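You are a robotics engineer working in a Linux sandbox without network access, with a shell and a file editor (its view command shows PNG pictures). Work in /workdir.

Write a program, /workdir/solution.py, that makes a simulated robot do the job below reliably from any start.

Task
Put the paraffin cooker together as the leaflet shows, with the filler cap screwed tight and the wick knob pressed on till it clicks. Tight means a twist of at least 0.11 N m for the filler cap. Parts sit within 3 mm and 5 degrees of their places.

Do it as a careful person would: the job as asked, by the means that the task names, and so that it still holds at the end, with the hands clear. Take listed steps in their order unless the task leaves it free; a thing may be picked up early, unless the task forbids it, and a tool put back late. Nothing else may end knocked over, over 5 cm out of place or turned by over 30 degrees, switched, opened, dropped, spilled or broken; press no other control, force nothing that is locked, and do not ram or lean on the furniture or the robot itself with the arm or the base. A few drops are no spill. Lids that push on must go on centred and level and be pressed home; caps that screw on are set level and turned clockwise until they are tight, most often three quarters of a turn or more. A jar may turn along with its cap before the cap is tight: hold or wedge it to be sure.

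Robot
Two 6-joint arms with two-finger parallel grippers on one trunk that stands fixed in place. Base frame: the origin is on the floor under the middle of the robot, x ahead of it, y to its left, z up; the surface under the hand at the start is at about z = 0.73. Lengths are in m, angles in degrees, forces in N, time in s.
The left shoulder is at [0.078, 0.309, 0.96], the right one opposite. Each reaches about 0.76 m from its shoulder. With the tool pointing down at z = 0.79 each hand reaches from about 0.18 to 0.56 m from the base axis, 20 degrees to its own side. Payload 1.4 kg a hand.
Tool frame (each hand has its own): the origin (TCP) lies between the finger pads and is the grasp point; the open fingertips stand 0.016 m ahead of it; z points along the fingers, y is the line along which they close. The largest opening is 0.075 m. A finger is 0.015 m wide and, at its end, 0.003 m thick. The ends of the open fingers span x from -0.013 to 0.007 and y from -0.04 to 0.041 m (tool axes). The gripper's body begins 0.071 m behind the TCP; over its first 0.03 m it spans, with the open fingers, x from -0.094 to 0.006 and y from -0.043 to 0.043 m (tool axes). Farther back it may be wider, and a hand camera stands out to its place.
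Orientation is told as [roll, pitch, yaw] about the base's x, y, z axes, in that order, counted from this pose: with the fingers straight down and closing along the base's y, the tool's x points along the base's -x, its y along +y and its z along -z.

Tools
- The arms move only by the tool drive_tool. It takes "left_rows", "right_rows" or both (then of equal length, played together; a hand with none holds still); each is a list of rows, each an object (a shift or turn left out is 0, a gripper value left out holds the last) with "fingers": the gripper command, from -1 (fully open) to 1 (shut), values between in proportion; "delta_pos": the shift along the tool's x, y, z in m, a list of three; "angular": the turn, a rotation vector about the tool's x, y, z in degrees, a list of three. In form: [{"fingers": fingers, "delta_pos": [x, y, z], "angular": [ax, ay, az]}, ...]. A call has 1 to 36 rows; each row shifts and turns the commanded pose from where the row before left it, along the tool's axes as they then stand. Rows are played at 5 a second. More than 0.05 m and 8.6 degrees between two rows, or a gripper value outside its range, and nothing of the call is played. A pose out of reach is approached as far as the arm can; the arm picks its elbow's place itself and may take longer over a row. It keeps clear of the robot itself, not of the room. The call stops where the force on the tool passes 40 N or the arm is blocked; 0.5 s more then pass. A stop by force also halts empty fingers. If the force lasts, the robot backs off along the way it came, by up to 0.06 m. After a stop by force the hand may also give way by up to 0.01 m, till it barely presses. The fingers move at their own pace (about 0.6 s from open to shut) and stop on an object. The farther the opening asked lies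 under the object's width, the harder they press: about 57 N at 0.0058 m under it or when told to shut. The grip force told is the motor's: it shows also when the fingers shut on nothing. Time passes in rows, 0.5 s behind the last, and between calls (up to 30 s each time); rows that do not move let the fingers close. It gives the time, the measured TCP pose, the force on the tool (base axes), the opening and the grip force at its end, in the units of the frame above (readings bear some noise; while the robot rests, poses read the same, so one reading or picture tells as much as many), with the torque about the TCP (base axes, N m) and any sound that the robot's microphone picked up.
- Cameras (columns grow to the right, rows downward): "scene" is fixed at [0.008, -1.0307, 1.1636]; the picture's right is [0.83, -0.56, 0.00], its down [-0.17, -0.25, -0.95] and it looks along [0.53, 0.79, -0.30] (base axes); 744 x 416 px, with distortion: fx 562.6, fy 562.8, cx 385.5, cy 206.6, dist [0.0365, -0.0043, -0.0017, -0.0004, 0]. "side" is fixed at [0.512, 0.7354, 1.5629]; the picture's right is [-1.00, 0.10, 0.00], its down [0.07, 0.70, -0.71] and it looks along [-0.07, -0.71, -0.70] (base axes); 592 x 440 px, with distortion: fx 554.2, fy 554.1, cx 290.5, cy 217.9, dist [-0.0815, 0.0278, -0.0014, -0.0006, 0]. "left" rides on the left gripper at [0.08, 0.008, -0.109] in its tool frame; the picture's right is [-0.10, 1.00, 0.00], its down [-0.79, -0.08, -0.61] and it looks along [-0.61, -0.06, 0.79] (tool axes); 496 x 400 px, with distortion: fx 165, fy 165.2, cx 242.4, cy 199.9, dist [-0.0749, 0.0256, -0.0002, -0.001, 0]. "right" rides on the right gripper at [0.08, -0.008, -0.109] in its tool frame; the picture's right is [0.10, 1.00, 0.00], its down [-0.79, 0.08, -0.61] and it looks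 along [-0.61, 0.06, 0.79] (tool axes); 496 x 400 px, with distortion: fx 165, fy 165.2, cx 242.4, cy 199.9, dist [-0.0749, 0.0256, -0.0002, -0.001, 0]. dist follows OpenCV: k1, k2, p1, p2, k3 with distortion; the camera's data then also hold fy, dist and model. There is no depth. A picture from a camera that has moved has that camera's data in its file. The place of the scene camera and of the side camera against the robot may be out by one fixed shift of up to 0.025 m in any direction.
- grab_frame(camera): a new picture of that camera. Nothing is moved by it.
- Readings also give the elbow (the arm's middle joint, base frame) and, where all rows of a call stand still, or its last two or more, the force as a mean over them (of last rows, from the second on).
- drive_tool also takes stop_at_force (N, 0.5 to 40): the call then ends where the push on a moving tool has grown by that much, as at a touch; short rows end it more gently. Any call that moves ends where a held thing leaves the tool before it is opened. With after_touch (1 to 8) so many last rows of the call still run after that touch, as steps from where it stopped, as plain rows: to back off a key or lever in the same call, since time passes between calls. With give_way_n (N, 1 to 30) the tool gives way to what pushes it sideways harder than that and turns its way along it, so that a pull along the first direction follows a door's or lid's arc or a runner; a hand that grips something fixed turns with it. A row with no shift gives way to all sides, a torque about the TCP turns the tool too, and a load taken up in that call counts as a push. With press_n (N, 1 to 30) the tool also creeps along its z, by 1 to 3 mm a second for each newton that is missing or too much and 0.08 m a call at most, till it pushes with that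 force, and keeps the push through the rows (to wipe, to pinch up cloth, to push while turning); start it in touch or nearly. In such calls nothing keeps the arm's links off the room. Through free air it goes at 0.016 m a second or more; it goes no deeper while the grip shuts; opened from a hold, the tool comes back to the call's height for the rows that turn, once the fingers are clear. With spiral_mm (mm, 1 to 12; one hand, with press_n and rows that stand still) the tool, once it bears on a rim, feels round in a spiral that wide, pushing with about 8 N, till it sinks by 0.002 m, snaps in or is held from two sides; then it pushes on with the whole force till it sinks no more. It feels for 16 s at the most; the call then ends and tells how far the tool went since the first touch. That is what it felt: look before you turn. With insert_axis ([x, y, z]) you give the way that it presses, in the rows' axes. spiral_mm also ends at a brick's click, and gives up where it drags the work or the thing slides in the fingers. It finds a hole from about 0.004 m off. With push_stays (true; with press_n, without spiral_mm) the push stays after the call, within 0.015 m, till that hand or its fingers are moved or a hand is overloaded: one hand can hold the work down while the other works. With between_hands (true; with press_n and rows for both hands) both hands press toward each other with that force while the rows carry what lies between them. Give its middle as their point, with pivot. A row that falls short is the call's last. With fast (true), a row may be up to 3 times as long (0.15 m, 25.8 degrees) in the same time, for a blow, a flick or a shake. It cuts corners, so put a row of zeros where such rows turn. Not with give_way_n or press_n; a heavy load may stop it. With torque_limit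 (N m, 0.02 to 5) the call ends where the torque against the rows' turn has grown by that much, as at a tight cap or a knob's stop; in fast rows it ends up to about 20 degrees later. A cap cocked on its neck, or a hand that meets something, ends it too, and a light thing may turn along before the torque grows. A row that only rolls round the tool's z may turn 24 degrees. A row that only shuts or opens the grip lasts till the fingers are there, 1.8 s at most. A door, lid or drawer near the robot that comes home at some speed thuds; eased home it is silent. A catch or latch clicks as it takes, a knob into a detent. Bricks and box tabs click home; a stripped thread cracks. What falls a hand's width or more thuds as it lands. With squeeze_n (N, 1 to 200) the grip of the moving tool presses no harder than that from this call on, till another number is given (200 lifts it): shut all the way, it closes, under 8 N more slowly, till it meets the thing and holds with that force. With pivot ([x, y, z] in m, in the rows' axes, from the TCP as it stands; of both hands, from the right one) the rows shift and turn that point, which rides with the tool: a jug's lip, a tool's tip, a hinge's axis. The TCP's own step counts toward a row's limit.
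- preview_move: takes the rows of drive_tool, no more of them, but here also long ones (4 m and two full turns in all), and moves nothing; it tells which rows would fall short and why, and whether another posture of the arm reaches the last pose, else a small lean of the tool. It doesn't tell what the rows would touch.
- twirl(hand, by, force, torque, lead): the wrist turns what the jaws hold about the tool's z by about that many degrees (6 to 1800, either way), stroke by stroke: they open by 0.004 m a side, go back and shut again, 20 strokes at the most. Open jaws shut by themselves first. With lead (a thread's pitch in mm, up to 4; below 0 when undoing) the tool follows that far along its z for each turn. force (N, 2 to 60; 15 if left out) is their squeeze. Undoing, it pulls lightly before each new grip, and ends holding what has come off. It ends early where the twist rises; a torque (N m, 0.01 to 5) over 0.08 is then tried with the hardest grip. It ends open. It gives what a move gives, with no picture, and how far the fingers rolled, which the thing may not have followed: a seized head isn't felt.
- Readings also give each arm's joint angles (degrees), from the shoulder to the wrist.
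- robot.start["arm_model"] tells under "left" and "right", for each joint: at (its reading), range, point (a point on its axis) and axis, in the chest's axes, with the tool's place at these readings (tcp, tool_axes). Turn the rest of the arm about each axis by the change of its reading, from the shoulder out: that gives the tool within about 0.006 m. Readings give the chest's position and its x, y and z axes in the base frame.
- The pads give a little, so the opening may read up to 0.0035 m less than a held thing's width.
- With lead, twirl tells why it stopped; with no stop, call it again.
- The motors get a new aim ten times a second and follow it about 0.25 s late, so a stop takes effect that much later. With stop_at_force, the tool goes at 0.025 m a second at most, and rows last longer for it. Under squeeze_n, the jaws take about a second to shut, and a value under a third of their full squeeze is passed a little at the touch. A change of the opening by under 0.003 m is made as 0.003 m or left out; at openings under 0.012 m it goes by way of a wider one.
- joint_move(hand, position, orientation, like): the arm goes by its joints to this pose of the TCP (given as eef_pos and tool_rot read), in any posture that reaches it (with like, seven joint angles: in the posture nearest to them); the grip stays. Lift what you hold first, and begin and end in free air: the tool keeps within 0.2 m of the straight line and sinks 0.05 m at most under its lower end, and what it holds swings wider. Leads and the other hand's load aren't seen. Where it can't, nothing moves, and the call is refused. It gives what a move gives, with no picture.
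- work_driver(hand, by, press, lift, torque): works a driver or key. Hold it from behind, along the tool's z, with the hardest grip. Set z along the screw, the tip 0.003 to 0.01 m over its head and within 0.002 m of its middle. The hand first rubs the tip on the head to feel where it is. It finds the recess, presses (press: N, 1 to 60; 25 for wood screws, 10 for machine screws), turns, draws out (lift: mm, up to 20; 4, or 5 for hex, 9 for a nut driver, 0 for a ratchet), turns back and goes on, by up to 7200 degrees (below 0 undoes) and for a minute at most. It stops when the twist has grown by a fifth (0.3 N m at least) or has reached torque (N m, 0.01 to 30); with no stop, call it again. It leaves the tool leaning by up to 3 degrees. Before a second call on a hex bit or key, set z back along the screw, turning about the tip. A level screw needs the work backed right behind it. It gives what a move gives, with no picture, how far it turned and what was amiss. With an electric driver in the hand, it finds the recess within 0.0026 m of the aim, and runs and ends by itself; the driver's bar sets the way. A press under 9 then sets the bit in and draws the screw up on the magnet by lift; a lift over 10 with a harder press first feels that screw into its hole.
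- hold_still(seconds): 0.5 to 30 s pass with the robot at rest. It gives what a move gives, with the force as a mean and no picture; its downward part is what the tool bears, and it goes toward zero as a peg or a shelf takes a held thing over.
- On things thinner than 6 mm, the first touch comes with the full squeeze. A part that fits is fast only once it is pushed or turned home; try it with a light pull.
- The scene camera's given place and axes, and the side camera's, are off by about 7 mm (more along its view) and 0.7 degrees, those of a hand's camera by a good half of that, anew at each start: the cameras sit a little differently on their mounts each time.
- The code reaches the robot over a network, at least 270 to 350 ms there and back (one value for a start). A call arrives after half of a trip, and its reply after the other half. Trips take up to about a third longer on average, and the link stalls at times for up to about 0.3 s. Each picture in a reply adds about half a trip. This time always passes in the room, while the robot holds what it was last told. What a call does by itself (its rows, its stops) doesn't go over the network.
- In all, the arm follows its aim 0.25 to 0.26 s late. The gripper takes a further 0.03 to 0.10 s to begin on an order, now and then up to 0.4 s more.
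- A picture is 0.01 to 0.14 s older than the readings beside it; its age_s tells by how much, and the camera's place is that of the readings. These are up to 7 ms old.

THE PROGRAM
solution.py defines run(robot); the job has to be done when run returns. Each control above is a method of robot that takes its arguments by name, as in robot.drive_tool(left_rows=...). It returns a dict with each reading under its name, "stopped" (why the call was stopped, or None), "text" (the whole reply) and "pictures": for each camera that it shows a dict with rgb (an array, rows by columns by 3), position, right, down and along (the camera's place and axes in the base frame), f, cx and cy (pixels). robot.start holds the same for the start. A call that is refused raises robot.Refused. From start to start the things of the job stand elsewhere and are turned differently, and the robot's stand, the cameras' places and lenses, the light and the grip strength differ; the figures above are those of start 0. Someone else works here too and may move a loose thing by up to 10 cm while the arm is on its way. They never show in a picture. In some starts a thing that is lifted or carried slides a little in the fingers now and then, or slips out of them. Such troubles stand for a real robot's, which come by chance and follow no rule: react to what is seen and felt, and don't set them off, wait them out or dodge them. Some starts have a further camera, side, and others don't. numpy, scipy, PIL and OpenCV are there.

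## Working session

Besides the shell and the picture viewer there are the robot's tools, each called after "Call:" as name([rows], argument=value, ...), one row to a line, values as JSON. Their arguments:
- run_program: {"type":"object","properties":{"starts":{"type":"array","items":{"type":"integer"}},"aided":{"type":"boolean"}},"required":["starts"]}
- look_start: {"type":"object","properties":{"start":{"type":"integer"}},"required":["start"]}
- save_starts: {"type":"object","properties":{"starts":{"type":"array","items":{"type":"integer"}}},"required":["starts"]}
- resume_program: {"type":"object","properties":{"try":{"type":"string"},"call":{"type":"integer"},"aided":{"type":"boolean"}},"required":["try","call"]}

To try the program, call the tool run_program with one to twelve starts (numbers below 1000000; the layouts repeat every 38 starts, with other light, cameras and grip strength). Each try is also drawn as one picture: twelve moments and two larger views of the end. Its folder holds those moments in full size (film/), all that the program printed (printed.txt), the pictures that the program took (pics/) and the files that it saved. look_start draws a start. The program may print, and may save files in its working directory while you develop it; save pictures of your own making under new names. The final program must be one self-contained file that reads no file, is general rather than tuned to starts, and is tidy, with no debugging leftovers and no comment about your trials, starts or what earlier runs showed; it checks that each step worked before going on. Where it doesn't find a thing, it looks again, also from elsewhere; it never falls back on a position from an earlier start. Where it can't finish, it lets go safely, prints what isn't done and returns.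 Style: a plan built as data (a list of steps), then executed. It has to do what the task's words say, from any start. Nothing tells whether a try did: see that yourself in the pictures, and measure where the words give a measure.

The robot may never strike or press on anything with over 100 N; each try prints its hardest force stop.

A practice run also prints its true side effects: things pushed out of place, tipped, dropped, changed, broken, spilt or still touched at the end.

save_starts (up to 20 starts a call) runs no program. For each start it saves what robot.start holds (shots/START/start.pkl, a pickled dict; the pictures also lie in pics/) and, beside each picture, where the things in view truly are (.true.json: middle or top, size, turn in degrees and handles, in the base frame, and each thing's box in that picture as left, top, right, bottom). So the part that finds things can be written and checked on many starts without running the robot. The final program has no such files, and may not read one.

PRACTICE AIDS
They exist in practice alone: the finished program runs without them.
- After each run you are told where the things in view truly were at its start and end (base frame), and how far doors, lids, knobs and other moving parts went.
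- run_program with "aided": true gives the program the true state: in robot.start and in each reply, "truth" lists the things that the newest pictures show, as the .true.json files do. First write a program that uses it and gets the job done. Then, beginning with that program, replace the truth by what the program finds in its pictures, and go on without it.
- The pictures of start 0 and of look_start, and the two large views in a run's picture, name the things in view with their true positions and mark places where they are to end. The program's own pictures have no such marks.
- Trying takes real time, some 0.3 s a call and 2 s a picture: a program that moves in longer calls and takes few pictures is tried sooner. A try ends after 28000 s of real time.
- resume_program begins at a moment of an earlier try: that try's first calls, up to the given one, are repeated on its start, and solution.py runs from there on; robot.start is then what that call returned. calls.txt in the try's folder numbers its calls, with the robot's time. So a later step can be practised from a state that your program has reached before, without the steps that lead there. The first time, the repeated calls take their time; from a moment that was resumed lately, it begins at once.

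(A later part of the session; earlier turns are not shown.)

```bash
cd /workdir && cat src/motion.py src/find.py
```

```text
# --------------------------------------------------------------------------- moving

class Trouble(Exception):
    """A step did not go as it should."""


class Room:
    """What is in a hand's way: shapes with their frames, and balls that fill the other arm."""

    def __init__(self, placed, other=None):
        back = np.array([inverse(T) for T, kind in placed for _ in kind.bulk])
        bulk = np.concatenate([kind.bulk for _, kind in placed])
        self.turn, self.shift = back[:, :3, :3], (back[:, :3, 3] - bulk[:, :3])[..., None]
        self.half, self.ring = bulk[:, 3:6, None], bulk[:, 6:]
        self.other = other

    def clearance(self, balls, table=True):
        P = self.turn @ balls[:, :3].T + self.shift
        P[:, 0] = np.where(self.ring >= 0, np.hypot(P[:, 0], P[:, 1]) - self.ring, P[:, 0])
        d = np.abs(P) - self.half
        gaps = np.sqrt((np.maximum(d, 0) ** 2).sum(1)) + np.minimum(d.max(1), 0)
        gaps = gaps.min(0)
        if table:
            gaps = np.minimum(gaps, balls[:, 2] - TABLE + 0.006)
        if self.other is not None:
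            gaps = np.minimum(gaps, (cdist(balls[:, :3], self.other[:, :3]) - self.other[:, 3]).min(1) - 0.03)
        return (gaps - balls[:, 3]).min()


def between(A, B, t):
    return frame(A[:3, 3] + t * (B[:3, 3] - A[:3, 3]), A[:3, :3] @ rot_of(t * vector_of(A[:3, :3].T @ B[:3, :3])))


def span(A, B):
    """The shift and the turn from one frame to another."""
    step = twist(inverse(A) @ B)
    return np.linalg.norm(step[:3]), np.linalg.norm(step[3:])


def rising(T, by):
    return T, shifted(T, by * UP)


def eased(count):
    t = np.arange(1, count + 1) / count
    return t * t * (3 - 2 * t)


class Hand(Arm):
    """An arm that can be moved. `command` is the pose that its motors are believed to aim at."""

    def __init__(self, robot, name):
        super().__init__(name)
        self.robot, self.heard = robot, ''
        self.held = self.grip = None
        self.note(robot.start)
        self.command, self.trust = self.reading, 1
        self.first_shot = Shot(self, robot.start['pictures'][name])

    def note(self, reply):
        roll, pitch, yaw = np.array(reply[self.name + '_tool_rot']) * DEG
        self.reading = frame(reply[self.name + '_eef_pos'], rot_z(yaw) @ rot_y(pitch) @ rot_x(roll) @ DOWN)
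        self.opening = reply[self.name + '_opening']
        self.force = np.array(reply.get(self.name + '_mean force', reply[self.name + '_ft_force']))
        self.moment = np.array(reply[self.name + '_moment'])

    def shoot(self):
        return Shot(self, self.robot.grab_frame(camera=self.name)['pictures'][self.name])

    @property
    def lag(self):
        """How far the tool is held back from its command; about 2 N push it back by 1 mm."""
        return self.reading[:3, 3] - self.command[:3, 3]

    @property
    def load(self):
        """Balls that fill the hand and what it holds, in the tool frame."""
        balls = hand_balls(self.opening)
        if self.held is not None:
            part = self.held.kind.balls
            balls = np.r_[balls, np.c_[apply(self.held.pose, part[:, :3]), part[:, 3]]]
        return balls

    @property
    def joints(self):
        return self.solve(self.command)[0]

    @property
    def rest_joints(self):
        """A posture out of the other arm's way."""
        return self.solve(frame(self.base + (0.2, 0.17 * self.side, 0.04), attitude(0.5 * self.side, 20 * DEG)))[0]

    def play(self, poses, opening=None, **options):
        """Commands the poses one by one; tells whether it got through them all."""
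        for first in range(0, len(poses), 36):
            chain = [self.command, *poses[first:first + 36]]
            steps = [twist(inverse(a) @ b) for a, b in zip(chain, chain[1:])]
            rows = [{'delta_pos': s[:3].tolist(), 'angular': (s[3:] / DEG).tolist()} for s in steps]
            if opening is not None:
                rows[0]['fingers'] = float(np.clip(1 - 2 * opening / WIDEST, -1, 1))
            reply = self.robot.drive_tool(**{self.name + '_rows': rows}, **options)
            self.note(reply)
            self.heard += reply['text']
            self.command = chain[-1]
            cut_short = bool(reply['stopped']) or 'out of reach' in reply['text']
            if cut_short:
                self.command, self.trust = self.reading, 0
            if self.held is not None and opening is None and not self.grip.holds(self.opening):
                part, self.held = self.held, None
                part.lose()
                raise Trouble(f'the {part.name} slipped out of the fingers')
            if cut_short:
                return False
        return True

    def rest(self):
        """In free air the tool stands at its command, so the belief about that is corrected."""
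        if np.linalg.norm(self.lag) > 0.003:
            self.trust = 0
        self.command = between(self.command, self.reading, 1 / (self.trust + 1))
        self.trust = min(self.trust + 1, 5)

    def jaws(self, opening, **options):
        self.play([self.command] * 4, opening, **options)

    def slide(self, goal, step=0.012, **options):
        """Takes the command along a straight line."""
        shift, turn = span(self.command, goal)
        count = int(1.5 * max(shift / step, turn / (5 * DEG))) + 1
        return self.play([between(self.command, goal, t) for t in eased(count)], **options)

    def glide(self, T, step=0.012, **options):
        """Takes the tool along a straight line through free air, till it is truly at T."""
        goal = self.reading_for(T)
        done = self.slide(goal, step, **options)
        if done:
            self.rest()
            if span(self.reading, goal)[0] > 0.0025:
                done = self.slide(goal, step, **options)
        return done

    def lower(self, T):
        """Glides down to T with care; a stop that only the joints' friction caused is gone past."""
        for _ in range(3):
            before = self.reading[2, 3]
            if self.glide(T, stop_at_force=12):
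                return self.lag[2] < 0.0025
            if self.reading[2, 3] > before - 0.001:
                break
        return False

    def touch_down(self, T, force=10):
        """Goes toward T till the tool or its load bears on something."""
        goal = self.reading_for(T)
        for _ in range(3):
            before = self.reading[2, 3]
            if self.slide(goal, 0.003, stop_at_force=force) or self.reading[2, 3] > before - 0.001:
                break
            if self.reading[2, 3] < goal[2, 3] + 0.0075:
                break

    def sweep(self, postures):
        """Goes through these joint readings, halting at each."""
        poses, q = [], self.joints
        for goal in postures:
            count = 2
            while True:
                leg = [self.chain(q + t * (goal - q))[0] for t in np.r_[0, eased(count)]]
                worst = max(max(shift / 0.04, turn / (8 * DEG)) for shift, turn in map(span, leg, leg[1:]))
                if worst < 1:
                    break
                count = int(count * worst) + 1
            poses, q = poses + leg[1:] + leg[-1:], goal
        done = self.play(poses[:-1])
        if done:
            self.rest()
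        return done

    def raised(self, T, height):
        """A posture with the tool lifted to this height; it leans or draws back if it has to."""
        p, R = T[:3, 3], T[:3, :3]
        outward = unit((p - self.base) * [1, 1, 0])
        for back, lean in ((0, 0), (0, 10), (0.03, 0), (0.03, 10), (0.03, 20), (0.07, 20), (0.12, 30)):
            q, room = self.posture(frame(np.r_[p[:2], max(height, p[2])] - back * outward,
                                         rot_of(np.cross(outward, UP) * lean * DEG) @ R))
            if room > 1 * DEG:
                return q
        return None

    def leeway(self, room, route, load):
        """By how much a route keeps clearer of the room than it has to."""
        ends = [self.balls(q, load) for q in (route[0], route[-1])]
        allowed = [min(room.clearance(balls) - 0.003, 0.02) for balls in ends]
        least = np.inf
        for a, b in zip(route, route[1:]):
            count = int(np.abs(self.balls(a, load) - self.balls(b, load)).max() / 0.012) + 2
            for t in np.arange(1, count + 1) / count:
                balls = self.balls(a + t * (b - a), load)
                need = min(0.025, *(gap + 0.2 * np.abs(balls - end).max() for gap, end in zip(allowed, ends)))
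                least = min(least, room.clearance(balls) - need)
                if least < -0.012:
                    return least
        return least

    def route(self, room, start, goal, load):
        """The postures of a low way between two postures that keeps clear of the room."""
        A, B = (self.footing(self.errors) @ self.chain(q + self.errors[:6])[0] for q in (start, goal))
        home = self.posture(frame(self.base + (0.3, 0, 0.09), attitude(0, 40 * DEG)))[0]
        routes = [[]]
        for height in np.arange(min(A[2, 3], B[2, 3]) + 0.03, 1.13, 0.03):
            up, down = self.raised(A, height), self.raised(B, height)
            if up is not None and down is not None:
                routes.append([up] * bool(height > A[2, 3]) + [down] * bool(height > B[2, 3]))
        routes += [[*way[:1], home, *way[-1:]] for way in routes[::-2]]
        best, most = None, -0.012
        for way in routes:
            leeway = self.leeway(room, [start, *way, goal], load)
            if leeway > most:
                best, most = [*way, goal], leeway
            if leeway >= 0:
                break
        if best is None:
            raise Trouble(f'the {self.name} hand finds no clear way')
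        return best

    def travel(self, room, goal):
        """Goes round what is in the room to these joint readings."""
        if not self.sweep(self.route(room, self.joints, goal, self.load)):
            if span(self.reading, self.chain(goal)[0])[0] > 0.008:
                raise Trouble(f'the {self.name} hand was stopped on its way')

    def joints_for(self, T):
        q, reach = self.solve(self.reading_for(T))
        if reach < -2 * DEG:
            raise Trouble(f'the {self.name} hand does not reach that far')
        return q

    def strain(self, room, poses, load, margin=2.0):
        """How awkward these poses are; infinite if they lack `margin` in degrees to a limit or mm to the room."""
        postures = []
        for T in poses:
            postures.append(self.posture(T))
            if postures[-1][1] < margin * DEG:
                return np.inf
        reach = min(r for _, r in postures) / DEG
        gap = min(room.clearance(self.balls(q, load)) for q, _ in postures) / MM
        if gap < margin:
            return np.inf
        q = postures[0][0]
        return 8 / max(reach, 0.5) + 10 / np.clip(gap, 0.5, 25) + 0.3 * q[4] ** 2 + 0.15 * q[5] ** 2


# --------------------------------------------------------------------------- finding

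def ramp(value, low, high):
    return np.clip((value - low) / (high - low), 0, 1)


class Clues:
    """What a picture tells a search: the direction of its edges, its colours and what is in the way."""

    def __init__(self, shot, things):
        self.shot, self.camera = shot, shot.camera
        image = shot.picture.smooth
        du, dv = (cv2.Sobel(image, -1, *order, scale=1 / 8) for order in ((1, 0), (0, 1)))
        power = (du * du + dv * dv).sum(-1) + 60
        doubled = np.dstack([(du * du - dv * dv).sum(-1) / power, 2 * (du * dv).sum(-1) / power])
        self.edges = np.dstack([cv2.GaussianBlur(doubled, (0, 0), 0.6), self.depth(things)])
        r, g, b = np.moveaxis(image + 10, -1, 0)
        total = r + g + b
        red, yellow, bright = (r - g) / total, (r + g - 2 * b) / 2 / total, total / 3
        grey = ramp(yellow, 0.085, 0.04) * ramp(np.abs(red), 0.1, 0.05)
        self.colours = {GREEN: ramp((g - np.maximum(r, b)) / total, 0.02, 0.08), RED: ramp(red, 0.15, 0.27),
                        DARK: np.maximum(ramp(bright, 100, 55), grey * ramp(bright, 170, 120)) * ramp(red, -0.15, -0.05),
                        LIGHT: grey * ramp(bright, 80, 140), BRASS: ramp(yellow, 0.11, 0.22) * ramp(red, 0.3, 0.2)}

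    def depth(self, things):
        """For each pixel, how far away the gripper or a known thing blocks the view."""
        picture = self.shot.picture
        depth = np.full(picture.rgb.shape[:2], 9, np.float32)
        back = inverse(self.camera)
        covers = [(apply(inverse(self.shot.arm.eye), block.corners), 0) for block in self.shot.blocks]
        covers += [(apply(back @ thing.world, thing.kind.balls[:, :3]), np.linalg.norm(apply(back, thing.place)))
                   for thing in things if thing.kind.solid]
        for X, far in sorted(covers, key=lambda cover: -cover[1]):
            X = X[X[:, 2] > 0.25 * np.linalg.norm(X, axis=1)]
            if len(X) > 2:
                hull = cv2.convexHull(picture.project(X).astype(np.int32))
                cv2.fillConvexPoly(depth, hull, far)
                cv2.polylines(depth, [hull], True, far, 3 if far else 7)
        depth[:2] = depth[-2:] = depth[:, :2] = depth[:, -2:] = 0
        return depth

    def evidence(self, kind, poses):
        """Sums over the edges and over the spots of a shape at places near each other.

        The rows are: agreement of the edges, their share in view, and the same for the spots.
        """
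        picture, sums = self.shot.picture, np.zeros((4, len(poses)), np.float32)
        back = inverse(self.camera)
        mean = frame(poses[:, :3, 3].mean(0), poses[0, :3, :3])
        T = back @ mean
        centre = apply(T, kind.middle)
        far = np.linalg.norm(centre)
        if far > 0.62 + kind.radius or centre[2] < 0.4 * far or not picture.inside(picture.project(centre), -40):
            return sums
        moves = ((poses[:, :3, 3] - mean[:3, 3]) @ back[:3, :3].T).astype(np.float32)[:, None]

        def seen(points):
            X = apply(T, points).astype(np.float32) + moves
            uv = picture.project(X)
            values = sample(self.edges, uv)
            return uv, values, (values[..., 2] ** 2 > (X * X).sum(-1)) & (X[..., 2] > 0.05)

        E = edge_points(kind.solids, inverse(T)[:3, 3], kind.size / 8)
        E = E[np.linspace(0, len(E) - 1, min(len(E), 48)).astype(int)]
        if len(E):
            n = picture.across(apply(T, E[:, :3]), E[:, 3:6] @ T[:3, :3].T, E[:, 6:9] @ T[:3, :3].T)[1]
            _, values, visible = seen(E[:, :3])
            agreement = values[..., 0] * (n[:, 0] ** 2 - n[:, 1] ** 2) + values[..., 1] * 2 * n[:, 0] * n[:, 1]
            sums[:2] = (agreement * visible).mean(1), visible.mean(1)
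        if len(kind.spots):
            uv, _, visible = seen(kind.spots[:, :3])
            colour = sample(self.colours[kind.spots[0, 3]][..., None], uv)[..., 0]
            sums[2:] = (colour * visible).mean(1), visible.mean(1)
        return sums * min(1, (0.3 / far) ** 2)


def scores(clues, kind, poses):
    """How well the pictures speak for a shape at each of these places."""
    edge, edge_share, colour, colour_share = sum(c.evidence(kind, poses) for c in clues)
    if not kind.solids:
        return colour / (colour_share + 0.3)
    return edge / (edge_share + 0.3) * (0.25 + 0.75 * colour / (colour_share + 0.05) if len(kind.spots) else 1)


def likely_places(clues, kind, area, step, attitudes=(frame(TABLE * UP),)):
    """The best place in each tile of the table within (x0, x1, y0, y1), with its score, the best first."""
    side = step * int(np.ceil(0.08 / step))
    offsets = np.stack(np.meshgrid(*[np.arange(0, side - 1e-6, step)] * 2), -1).reshape(-1, 2)
    found = []
    for x in np.arange(area[0], area[1], side):
        for y in np.arange(area[2], area[3], side):
            for T in attitudes:
                poses = np.tile(T, (len(offsets), 1, 1))
                poses[:, :2, 3] += offsets + (x, y)
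                values = scores(clues, kind, poses)
                found.append((values.max(), poses[values.argmax()]))
    found.sort(key=lambda entry: -entry[0])
    places = [apply(T, kind.middle) for _, T in found]
    return [entry for i, entry in enumerate(found[:40])
            if all(np.linalg.norm(places[i] - other) > 0.02 for other in places[:i])]
```

```bash
cd /workdir && cat src/scene.py src/devlog.py
```

```text
# --------------------------------------------------------------------------- the scene

# Places of the tool from which the table is seen: x, y, heading and lean (degrees).
VIEWS = {'left': [(0.27, 0.40, 15, 12), (0.42, 0.32, 40, 22), (0.35, 0.30, -55, 30), (0.50, 0.20, -30, 28),
                  (0.28, 0.18, -5, 28), (0.36, 0.05, -55, 20), (0.33, 0.00, 25, 18)],
         'right': [(0.25, -0.50, 0, 20), (0.36, -0.48, 30, 33), (0.45, -0.35, -15, 30), (0.33, -0.30, -10, 10),
                   (0.42, -0.28, 45, 15), (0.45, -0.02, 25, 25), (0.30, -0.08, -15, 18)]}
VIEW_HEIGHTS = (0.96, 1.0)
OTHER_VIEWS = [(0.06, 0.05, -20), (-0.03, -0.06, 20)]
WORKTOP = (0.13, 0.85, -0.72, 0.56)
FOUND = 0.27
ON_TABLE, NUDGED, SLID = spread_of(4, 0.1, 0.05, 2), spread_of(4, 0.1, 0.1, 3), spread_of(3, 4, 4, 2)


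class Moved(Trouble):
    """A thing has to be looked for."""


def on_table(x, y, turn=0.0):
    return frame((x, y, TABLE), rot_z(turn))


def around(place, reach):
    return place[0] - reach, place[0] + reach, place[1] - reach, place[1] + reach


class Scene:
    """What is known about the things on the table, and how more is found out."""

    def __init__(self, robot, parts):
        self.hands = [Hand(robot, 'left'), Hand(robot, 'right')]
        self.parts = parts
        self.legs = [part for part in parts if part.kind is LEG]
        self.top = next(part for part in parts if part.kind is TOP)
        self.tank, self.rack = Thing('tank', TANK), Thing('leg rack', RACK)
        self.others = [Thing('candle pack', PACK), Thing('leaflet', LEAFLET), Thing('second leaflet', LEAFLET)]
        self.tracker = Tracker(self.hands, [self.tank, self.rack, *parts, *self.others])
        self.trusted, self.table = set(), None
        for hand in self.hands:
            self.tracker.seat_camera(hand.first_shot)

    def other(self, hand):
        return self.hands[hand is self.hands[0]]

    def placed(self, *but):
        return [(t.world, t.kind) for t in self.tracker.known() if t not in but and not isinstance(t.parent, Hand)]

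    def room(self, hand, *but, parked=False):
        """What is in this hand's way, with the other hand where it is or else parked."""
        other = self.other(hand)
        stand = hand.footing(hand.errors) @ frame(TABLE * UP)
        return Room([*self.placed(*but), (stand, ROBOT_STAND)],
                    other.balls(other.rest_joints if parked else other.joints, other.load))

    def go(self, hand, T):
        hand.travel(self.room(hand), hand.joints_for(T))

    def park(self, hand):
        if span(hand.command, hand.chain(hand.rest_joints)[0])[0] > 0.02:
            hand.travel(self.room(hand), hand.rest_joints)

    # ----- following known things

    def shoot(self, hand):
        shot = hand.shoot()
        self.tracker.arrive(hand, shot.reading)
        return shot

    def follow(self, shot, thing, least=0.35, slack=None):
        """Takes in where a picture shows a thing, which may have shifted by about `slack`."""
        fit = self.tracker.measure(shot, thing)
        if slack is not None:
            loose = self.tracker.measure(shot, thing, slack)
            if loose.count >= 15 and loose.quality > max(fit.quality + 0.08, 0.45):
                self.tracker.loosen(thing, slack, thing.kind.middle)
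                fit = loose
        fit.good = fit.count >= 15 and fit.quality > least and fit.surprise < 5
        if fit.good:
            self.tracker.accept(fit)
        return fit

    def look(self, hand, *wanted):
        """Takes a picture; the wanted things have to be about where they are thought to be."""
        shot, gone = self.shoot(hand), []
        for thing in wanted:
            fit = self.follow(shot, thing, slack=SLID if thing is hand.held else NUDGED)
            if not fit.good and fit.count >= 15 and thing is not hand.held:
                gone.append(thing)
        for thing in (self.tank, *self.parts):
            if thing not in wanted and not thing.lost and thing.parent is None:
                if np.linalg.norm(thing.place - shot.camera[:3, 3]) < 0.36:
                    fit = self.follow(shot, thing, 0.45)
                    if fit.count >= 25 and fit.quality < 0.2 and thing not in self.trusted:
                        gone.append(thing)
        for thing in gone:
            (self.rack if thing.parent is self.rack else thing).lose()
        if gone:
            raise Moved(f'the {gone[0].name} is not where it was')
        return shot

    def settle(self, shots, *things):
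        """Fits things to many pictures, the clearest fits first; gives how many were good."""
        left = [(shot, thing) for shot in shots for thing in things]
        left = [(s, t) for s, t in left if np.linalg.norm(t.place - s.camera[:3, 3]) < 0.42 + 1.5 * t.kind.radius]
        left.sort(key=lambda pair: np.linalg.norm(pair[1].place - pair[0].camera[:3, 3]))
        count = len(left)
        for least in (0.62, 0.55, 0.48, 0.4):
            for shot, thing in list(left):
                self.tracker.arrive(shot.arm, shot.reading)
                if self.follow(shot, thing, least).good:
                    left.remove((shot, thing))
        return count - len(left)

    # ----- finding things

    def views(self, offset=(0, 0, 0)):
        """The views that a free hand can take, shifted by x, y and a turn in degrees."""
        found = []
        for hand in self.hands:
            room = self.room(hand, parked=True)
            for x, y, yaw, lean in VIEWS[hand.name] if hand.held is None else ():
                for z in VIEW_HEIGHTS:
                    T = frame((x + offset[0], y + offset[1], z), attitude((yaw + offset[2]) * DEG, lean * DEG))
                    q, reach = hand.posture(T)
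                    if reach > 0 and room.clearance(hand.balls(q, hand.load)) > 0.015:
                        found.append((hand, T))
                        break
        return found

    def survey(self, views):
        shots = []
        for hand, T in views:
            self.park(self.other(hand))
            if hand.opening < WIDEST - 0.005:
                hand.jaws(WIDEST)
            self.go(hand, T)
            shots.append(self.shoot(hand))
        return shots

    def find_tank(self, shots):
        """Finds the two big green things, and from them how the arms and their cameras are off."""
        places = [T for _, T in likely_places([Clues(shot, []) for shot in shots], GREEN_RING, WORKTOP, 0.01)]
        first = places[0]
        second = next((T for T in places if span(first, T)[0] > 0.17), None)
        if second is None:
            return False
        self.tank.kind, before = BARE_TANK, self.tracker.state()

        def agreement(pair):
            qualities = []
            for thing, T in zip((self.tank, self.top), pair):
                self.tracker.put(thing, None, T, spread_of(12, 0.1, 0.05, 0.1))
            for thing in (self.tank, self.top):
                fits = [self.tracker.measure(shot, thing) for shot in shots]
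                qualities += sorted([fit.quality for fit in fits if fit.count > 60] + [0] * 4)[-4:]
            return np.mean(qualities)

        agreement(max([(first, second), (second, first)], key=agreement))
        good = self.settle(shots, self.tank, self.top)
        self.tank.kind = TANK
        self.find_heading(self.tank, TANK, shots, 360)
        if good > 8 and self.settle(shots, self.tank) > 3:
            return True
        self.tracker.restore(before)
        return False

    def find_heading(self, thing, kind, shots, period):
        """Turns a thing about its axis to where the pictures show its details."""
        clues, turns = [Clues(shot, []) for shot in shots], np.arange(-period / 2, period / 2, 2) * DEG
        values = [scores(clues, kind, turned(thing.world, turn)[None])[0] for turn in turns]
        self.tracker.turn(thing, turns[np.argmax(values)])
        self.tracker.loosen(thing, spread_of(0, 0, 0, 2))
        return max(values)

    def find(self, thing, shots, area=WORKTOP, turns=(0,)):
        """Searches pictures for a thing that stands on the table."""
        kind = {RACK: FULL_RACK, TANK: BARE_TANK}.get(thing.kind, thing.kind)
        known = [t for t in self.tracker.known() if t.parent is not thing and not isinstance(t.parent, Hand)]
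        clues, room = [Clues(shot, known) for shot in shots], Room([(t.world, t.kind) for t in known])
        step = np.clip(kind.radius / 8, 0.003, 0.005)
        for value, T in likely_places(clues, kind, area, step, [on_table(0, 0, turn * DEG) for turn in turns]):
            if value > FOUND and room.clearance(np.c_[apply(T, kind.core), np.zeros(len(kind.core))]) > 0:
                self.tracker.put(thing, None, T, ON_TABLE)
                break
        else:
            return False
        if thing.kind in (TANK, POT_STAND):
            self.find_heading(thing, thing.kind, shots, 360 if thing is self.tank else 90)
        if thing is self.rack:
            for leg, at in zip(self.legs, RACK_HOLES):
                if leg.pose is None:
                    self.tracker.put(leg, thing, frame(np.r_[at, RACK_FLOOR] * MM), spread_of(0.4, 0.2, 0.5, 0.1))
            self.settle(shots, *(leg for leg in self.legs if leg.parent is thing))
        if thing not in self.others:
            self.settle(shots, thing)
        return True

    def look_for(self, thing):
        """Looks for a thing near where it was last, then all over the table from other places."""
        turns = range(-80, 91, 10) if thing is self.rack else (0,)
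        if thing.pose is not None:
            last = np.r_[thing.place[:2], TABLE]

            def clearness(view):
                X = apply(inverse(view[1] @ view[0].eye), last + np.array(ring(0.08, 0, 0, 8))[:, :3])
                return (~view[0].first_shot.blocked(X) / (X * X).sum(1)).sum()

            views = sorted(self.views(), key=clearness)[-3:]
            shots = self.survey(sorted(views, key=lambda view: view[0].side))
            if self.find(thing, shots, around(last, 0.16), turns):
                if np.linalg.norm(thing.place - last) < 0.005:
                    self.trusted.add(thing)
                return
        for offset in OTHER_VIEWS:
            if self.find(thing, self.survey(self.views(offset)), WORKTOP, turns):
                return
        raise Trouble(f'the {thing.name} is not to be found')

    def take_stock(self):
        """Finds everything on the table."""
        shots = []
        for offset in [(0, 0, 0), *OTHER_VIEWS]:
            shots += self.survey(self.views(offset))
            if self.find_tank(shots):
                break
        else:
            raise Trouble('the tank is not to be found')
        pack, *leaflets = self.others
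        for leaflet in leaflets:
            self.find(leaflet, shots, (0.5, 1.0, -0.4, 1.0))
        loose = [part for part in self.parts if part.kind not in (TOP, LEG)]
        for thing in [self.rack, pack, *sorted(loose, key=lambda part: -part.kind.radius)]:
            self.find(thing, shots)
        self.find_lost()
        self.table = ConvexHull([thing.place[:2] for thing in (self.tank, *self.parts)]).equations

    def find_lost(self):
        for thing in (self.tank, self.rack, *self.parts):
            if thing.lost:
                self.look_for(thing)


import pickle, time, sys, traceback
np.set_printoptions(precision=1, suppress=True, linewidth=200)
OUT = open('out.txt', 'w', buffering=1); SHOTS = []; CALLS = [0]; STATE = {'t': 0, 'truth': {}}; T0 = time.time()
def log(*a): print(f'[{CALLS[0]}]', *a, file=OUT)
def _wrap(cls, name, after=None, before=None):
    f = getattr(cls, name)
    def g(self, *a, **k):
        if before: before(self, *a, **k)
        r = f(self, *a, **k)
        if after: after(self, r, *a, **k)
        return r
    setattr(cls, name, g)
class Counted:
    def __init__(s, r): s._r = r; s.start = r.start; s.Refused = r.Refused; s.last = r.start
    def __getattr__(s, n):
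        f = getattr(s._r, n)
        def g(*a, **k):
            if n != 'preview_move': flush()
            CALLS[0] += 1; r = f(*a, **k); s.last = r
            if 'time' in r: STATE['t'] = r['time']
            if r.get('truth') and n == 'grab_frame': STATE['truth'] = r['truth']
            odd = [l for l in r['text'].split('\n') if not (l.startswith(('left_', 'right_', 'chest', 'time')) or 'joints allow' in l)]
            if odd and n != 'grab_frame': log('   SAYS', ' | '.join(odd)[:300])
            return r
        return g
def short(t): return t.name.split()[0][:5] if 'tube' in t.name else t.name.replace('leg ', 'leg').split()[-1][:5]
def _shot(self, shot, hand):
    SHOTS.append(dict(n=CALLS[0], hand=hand.name, shot=shot, fits=[], truth=STATE['truth']))
def flush(final=False):
    job = STATE.get('job')
    if job and SHOTS and 'shot' in SHOTS[-1]:
        e = SHOTS[-1]; sh = e.pop('shot'); p = sh.picture
        e.update(png=cv2.imencode('.png', p.rgb.astype('u1'))[1], focal=p.focal, centre=p.centre, dist=p.dist, told=p.told, cam=sh.camera, reading=sh.reading, opening=sh.arm.opening, eye=sh.arm.eye,
                 things={t.name: t.world for t in job.tracker.known()}, errors=sh.arm.errors.copy())
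        if e['fits'] and len(e['fits']) < 20: log('   look', e['n'], e['hand'], ' '.join(e['fits']))
def _meas(self, fit, shot, thing, slack=None):
    if SHOTS and 'shot' in SHOTS[-1] and fit.count >= 10:
        SHOTS[-1]['fits'].append(f"{short(thing)}{'~' if slack is not None else ''}:{fit.count}/{fit.quality:.2f}/{fit.surprise:.1f}")
_wrap(Scene, 'shoot', after=_shot)
_wrap(Scene, '__init__', after=lambda s, r, *a: STATE.update(job=s))
_wrap(Tracker, 'measure', after=_meas)
def rel(job, part, at=None):
    T = inverse(job.tank.world) @ part.world
    return f"{(T[:3,3]-(0 if at is None else at))/MM} tilt {T[:2,2]/DEG} yaw {heading(T)/DEG:.0f}"
def true_of(t):
    c = [x for x in STATE['truth'] if x['name'] == {'tank': 'cooker tank'}.get(t.name, 'cooker leg' if t.kind is LEG else t.name)]
    return min(c, key=lambda x: np.linalg.norm(t.place[:2] - x['centre'][:2])) if c and t.pose is not None else None
def errs(job, *things):
    o = []
    for t in things or job.tracker.known():
        x = true_of(t)
        if x: o.append(f"{short(t)}{np.round(np.r_[t.place[:2] - x['centre'][:2], t.place[2] - x['foot_top_z'][0]] / MM).astype(int).tolist()}".replace(' ', '') + (f"/{wrap(heading(t.world) / DEG - x['yaw'] - 90, 90):.0f}" if t.kind.keyed else '') + (f"T{x['tilt']}" if x['tilt'] else ''))
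    return ' '.join(o)
def feel(h): return f"lag {h.lag / MM} F {h.force} Mz {h.moment[2]:.2f} open {h.opening / MM:.1f}"
def held(h): return (rel(STATE['job'], h.held) if h.held and STATE['job'].tank.pose is not None else f'z {h.tool[2, 3] / MM - 730:.1f}') + ' ' + feel(h)
def stamp(): return f"t {STATE['t']:.0f} real {time.time() - T0:.0f}"
def arms(job): return ' | '.join(f"{h.errors[:6] / DEG} {h.errors[6:9] / MM} {h.errors[9:12] / DEG} {h.errors[16:19] / MM}" for h in job.hands)
_wrap(Scene, 'take_stock', after=lambda s, r: log('STOCK', stamp(), errs(s), 'missing', [t.name for t in s.tracker.things if t.lost], '\n   ', arms(s)))
_wrap(Scene, 'look_for', before=lambda s, t: log('LOOK FOR', t.name), after=lambda s, r, t: log('found', t.place, errs(s, t)))
_wrap(Job, 'carry_out', before=lambda s, step: log('==', step.action, step.name, stamp()))
_wrap(Handling, 'take', before=lambda s, p, w: log(' take', p.name, w.hand.name, f'lean {w.lean / DEG:.0f} yaw {w.yaw / DEG:.0f} cost {w.cost:.1f}'),
      after=lambda s, r, p, w: log(' taken', p.pose[:3, 3] / MM, feel(w.hand), errs(s, p)))
_wrap(Handling, 'set_down', before=lambda s, h, seat: log(' set_down', seat.base and seat.base.name, seat.at / MM))
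_wrap(Handling, 'let_go', before=lambda s, h, seat: log(' let_go', held(h)))
_wrap(Handling, 'drag', before=lambda s, p, seat: log(' drag', p.name, p.place), after=lambda s, r, p, seat: log(' dragged', p.place, errs(s, p)))
_wrap(Handling, 'bring_nearer', before=lambda s, p, seat: log(' bring_nearer', p.name))
_wrap(Hand, 'lower', after=lambda h, r, T: log('   lower', r, held(h)))
_wrap(Hand, 'touch_down', after=lambda h, r, *a: log('   touch', held(h)))
_wrap(Handling, 'caught_on_rim', after=lambda s, r, h, seat: log('   rim', held(h)))
def _put(s, r, part, step):
    flush(); x = true_of(part); k = true_of(s.tank)
    if x and k: log(' TRUE', part.name, np.round(rot_z(-(k['yaw'] + 90) * DEG)[:2, :2] @ np.subtract(x['centre'][:2], k['centre'][:2]) / MM), round(x['foot_top_z'][0] / MM - 730), 'tilt', x['tilt'], 'yaw', x['yaw'] - k['yaw'], errs(s, s.tank))
_wrap(Job, 'put_in', after=_put)
_wrap(Job, 'click', after=_put)
_wrap(Job, 'screw', after=_put)
_wrap(Hand, 'play', after=lambda h, r, *a, **k: STATE.get('twisting') and log('   twist', r, f'yaw {tool_yaw(h.tool) / DEG:.0f}', feel(h)))
_tw = Job.twist_cap
def _twist(*a):
    STATE['twisting'] = True; r = _tw(*a); STATE['twisting'] = False; return r
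Job.twist_cap = staticmethod(_twist)
_print = print
def print(*a, **k):
    if 'file' not in k: log('PRINT', *a)
    _print(*a, **k)
def dump():
    flush(); pickle.dump(SHOTS, open('shots.pkl', 'wb'))
_run = run
def run(robot):
    try:
        _run(Counted(robot))
    except Exception:
        log(traceback.format_exc()); _print(traceback.format_exc()[-600:])
    log('END', stamp()); dump()
```

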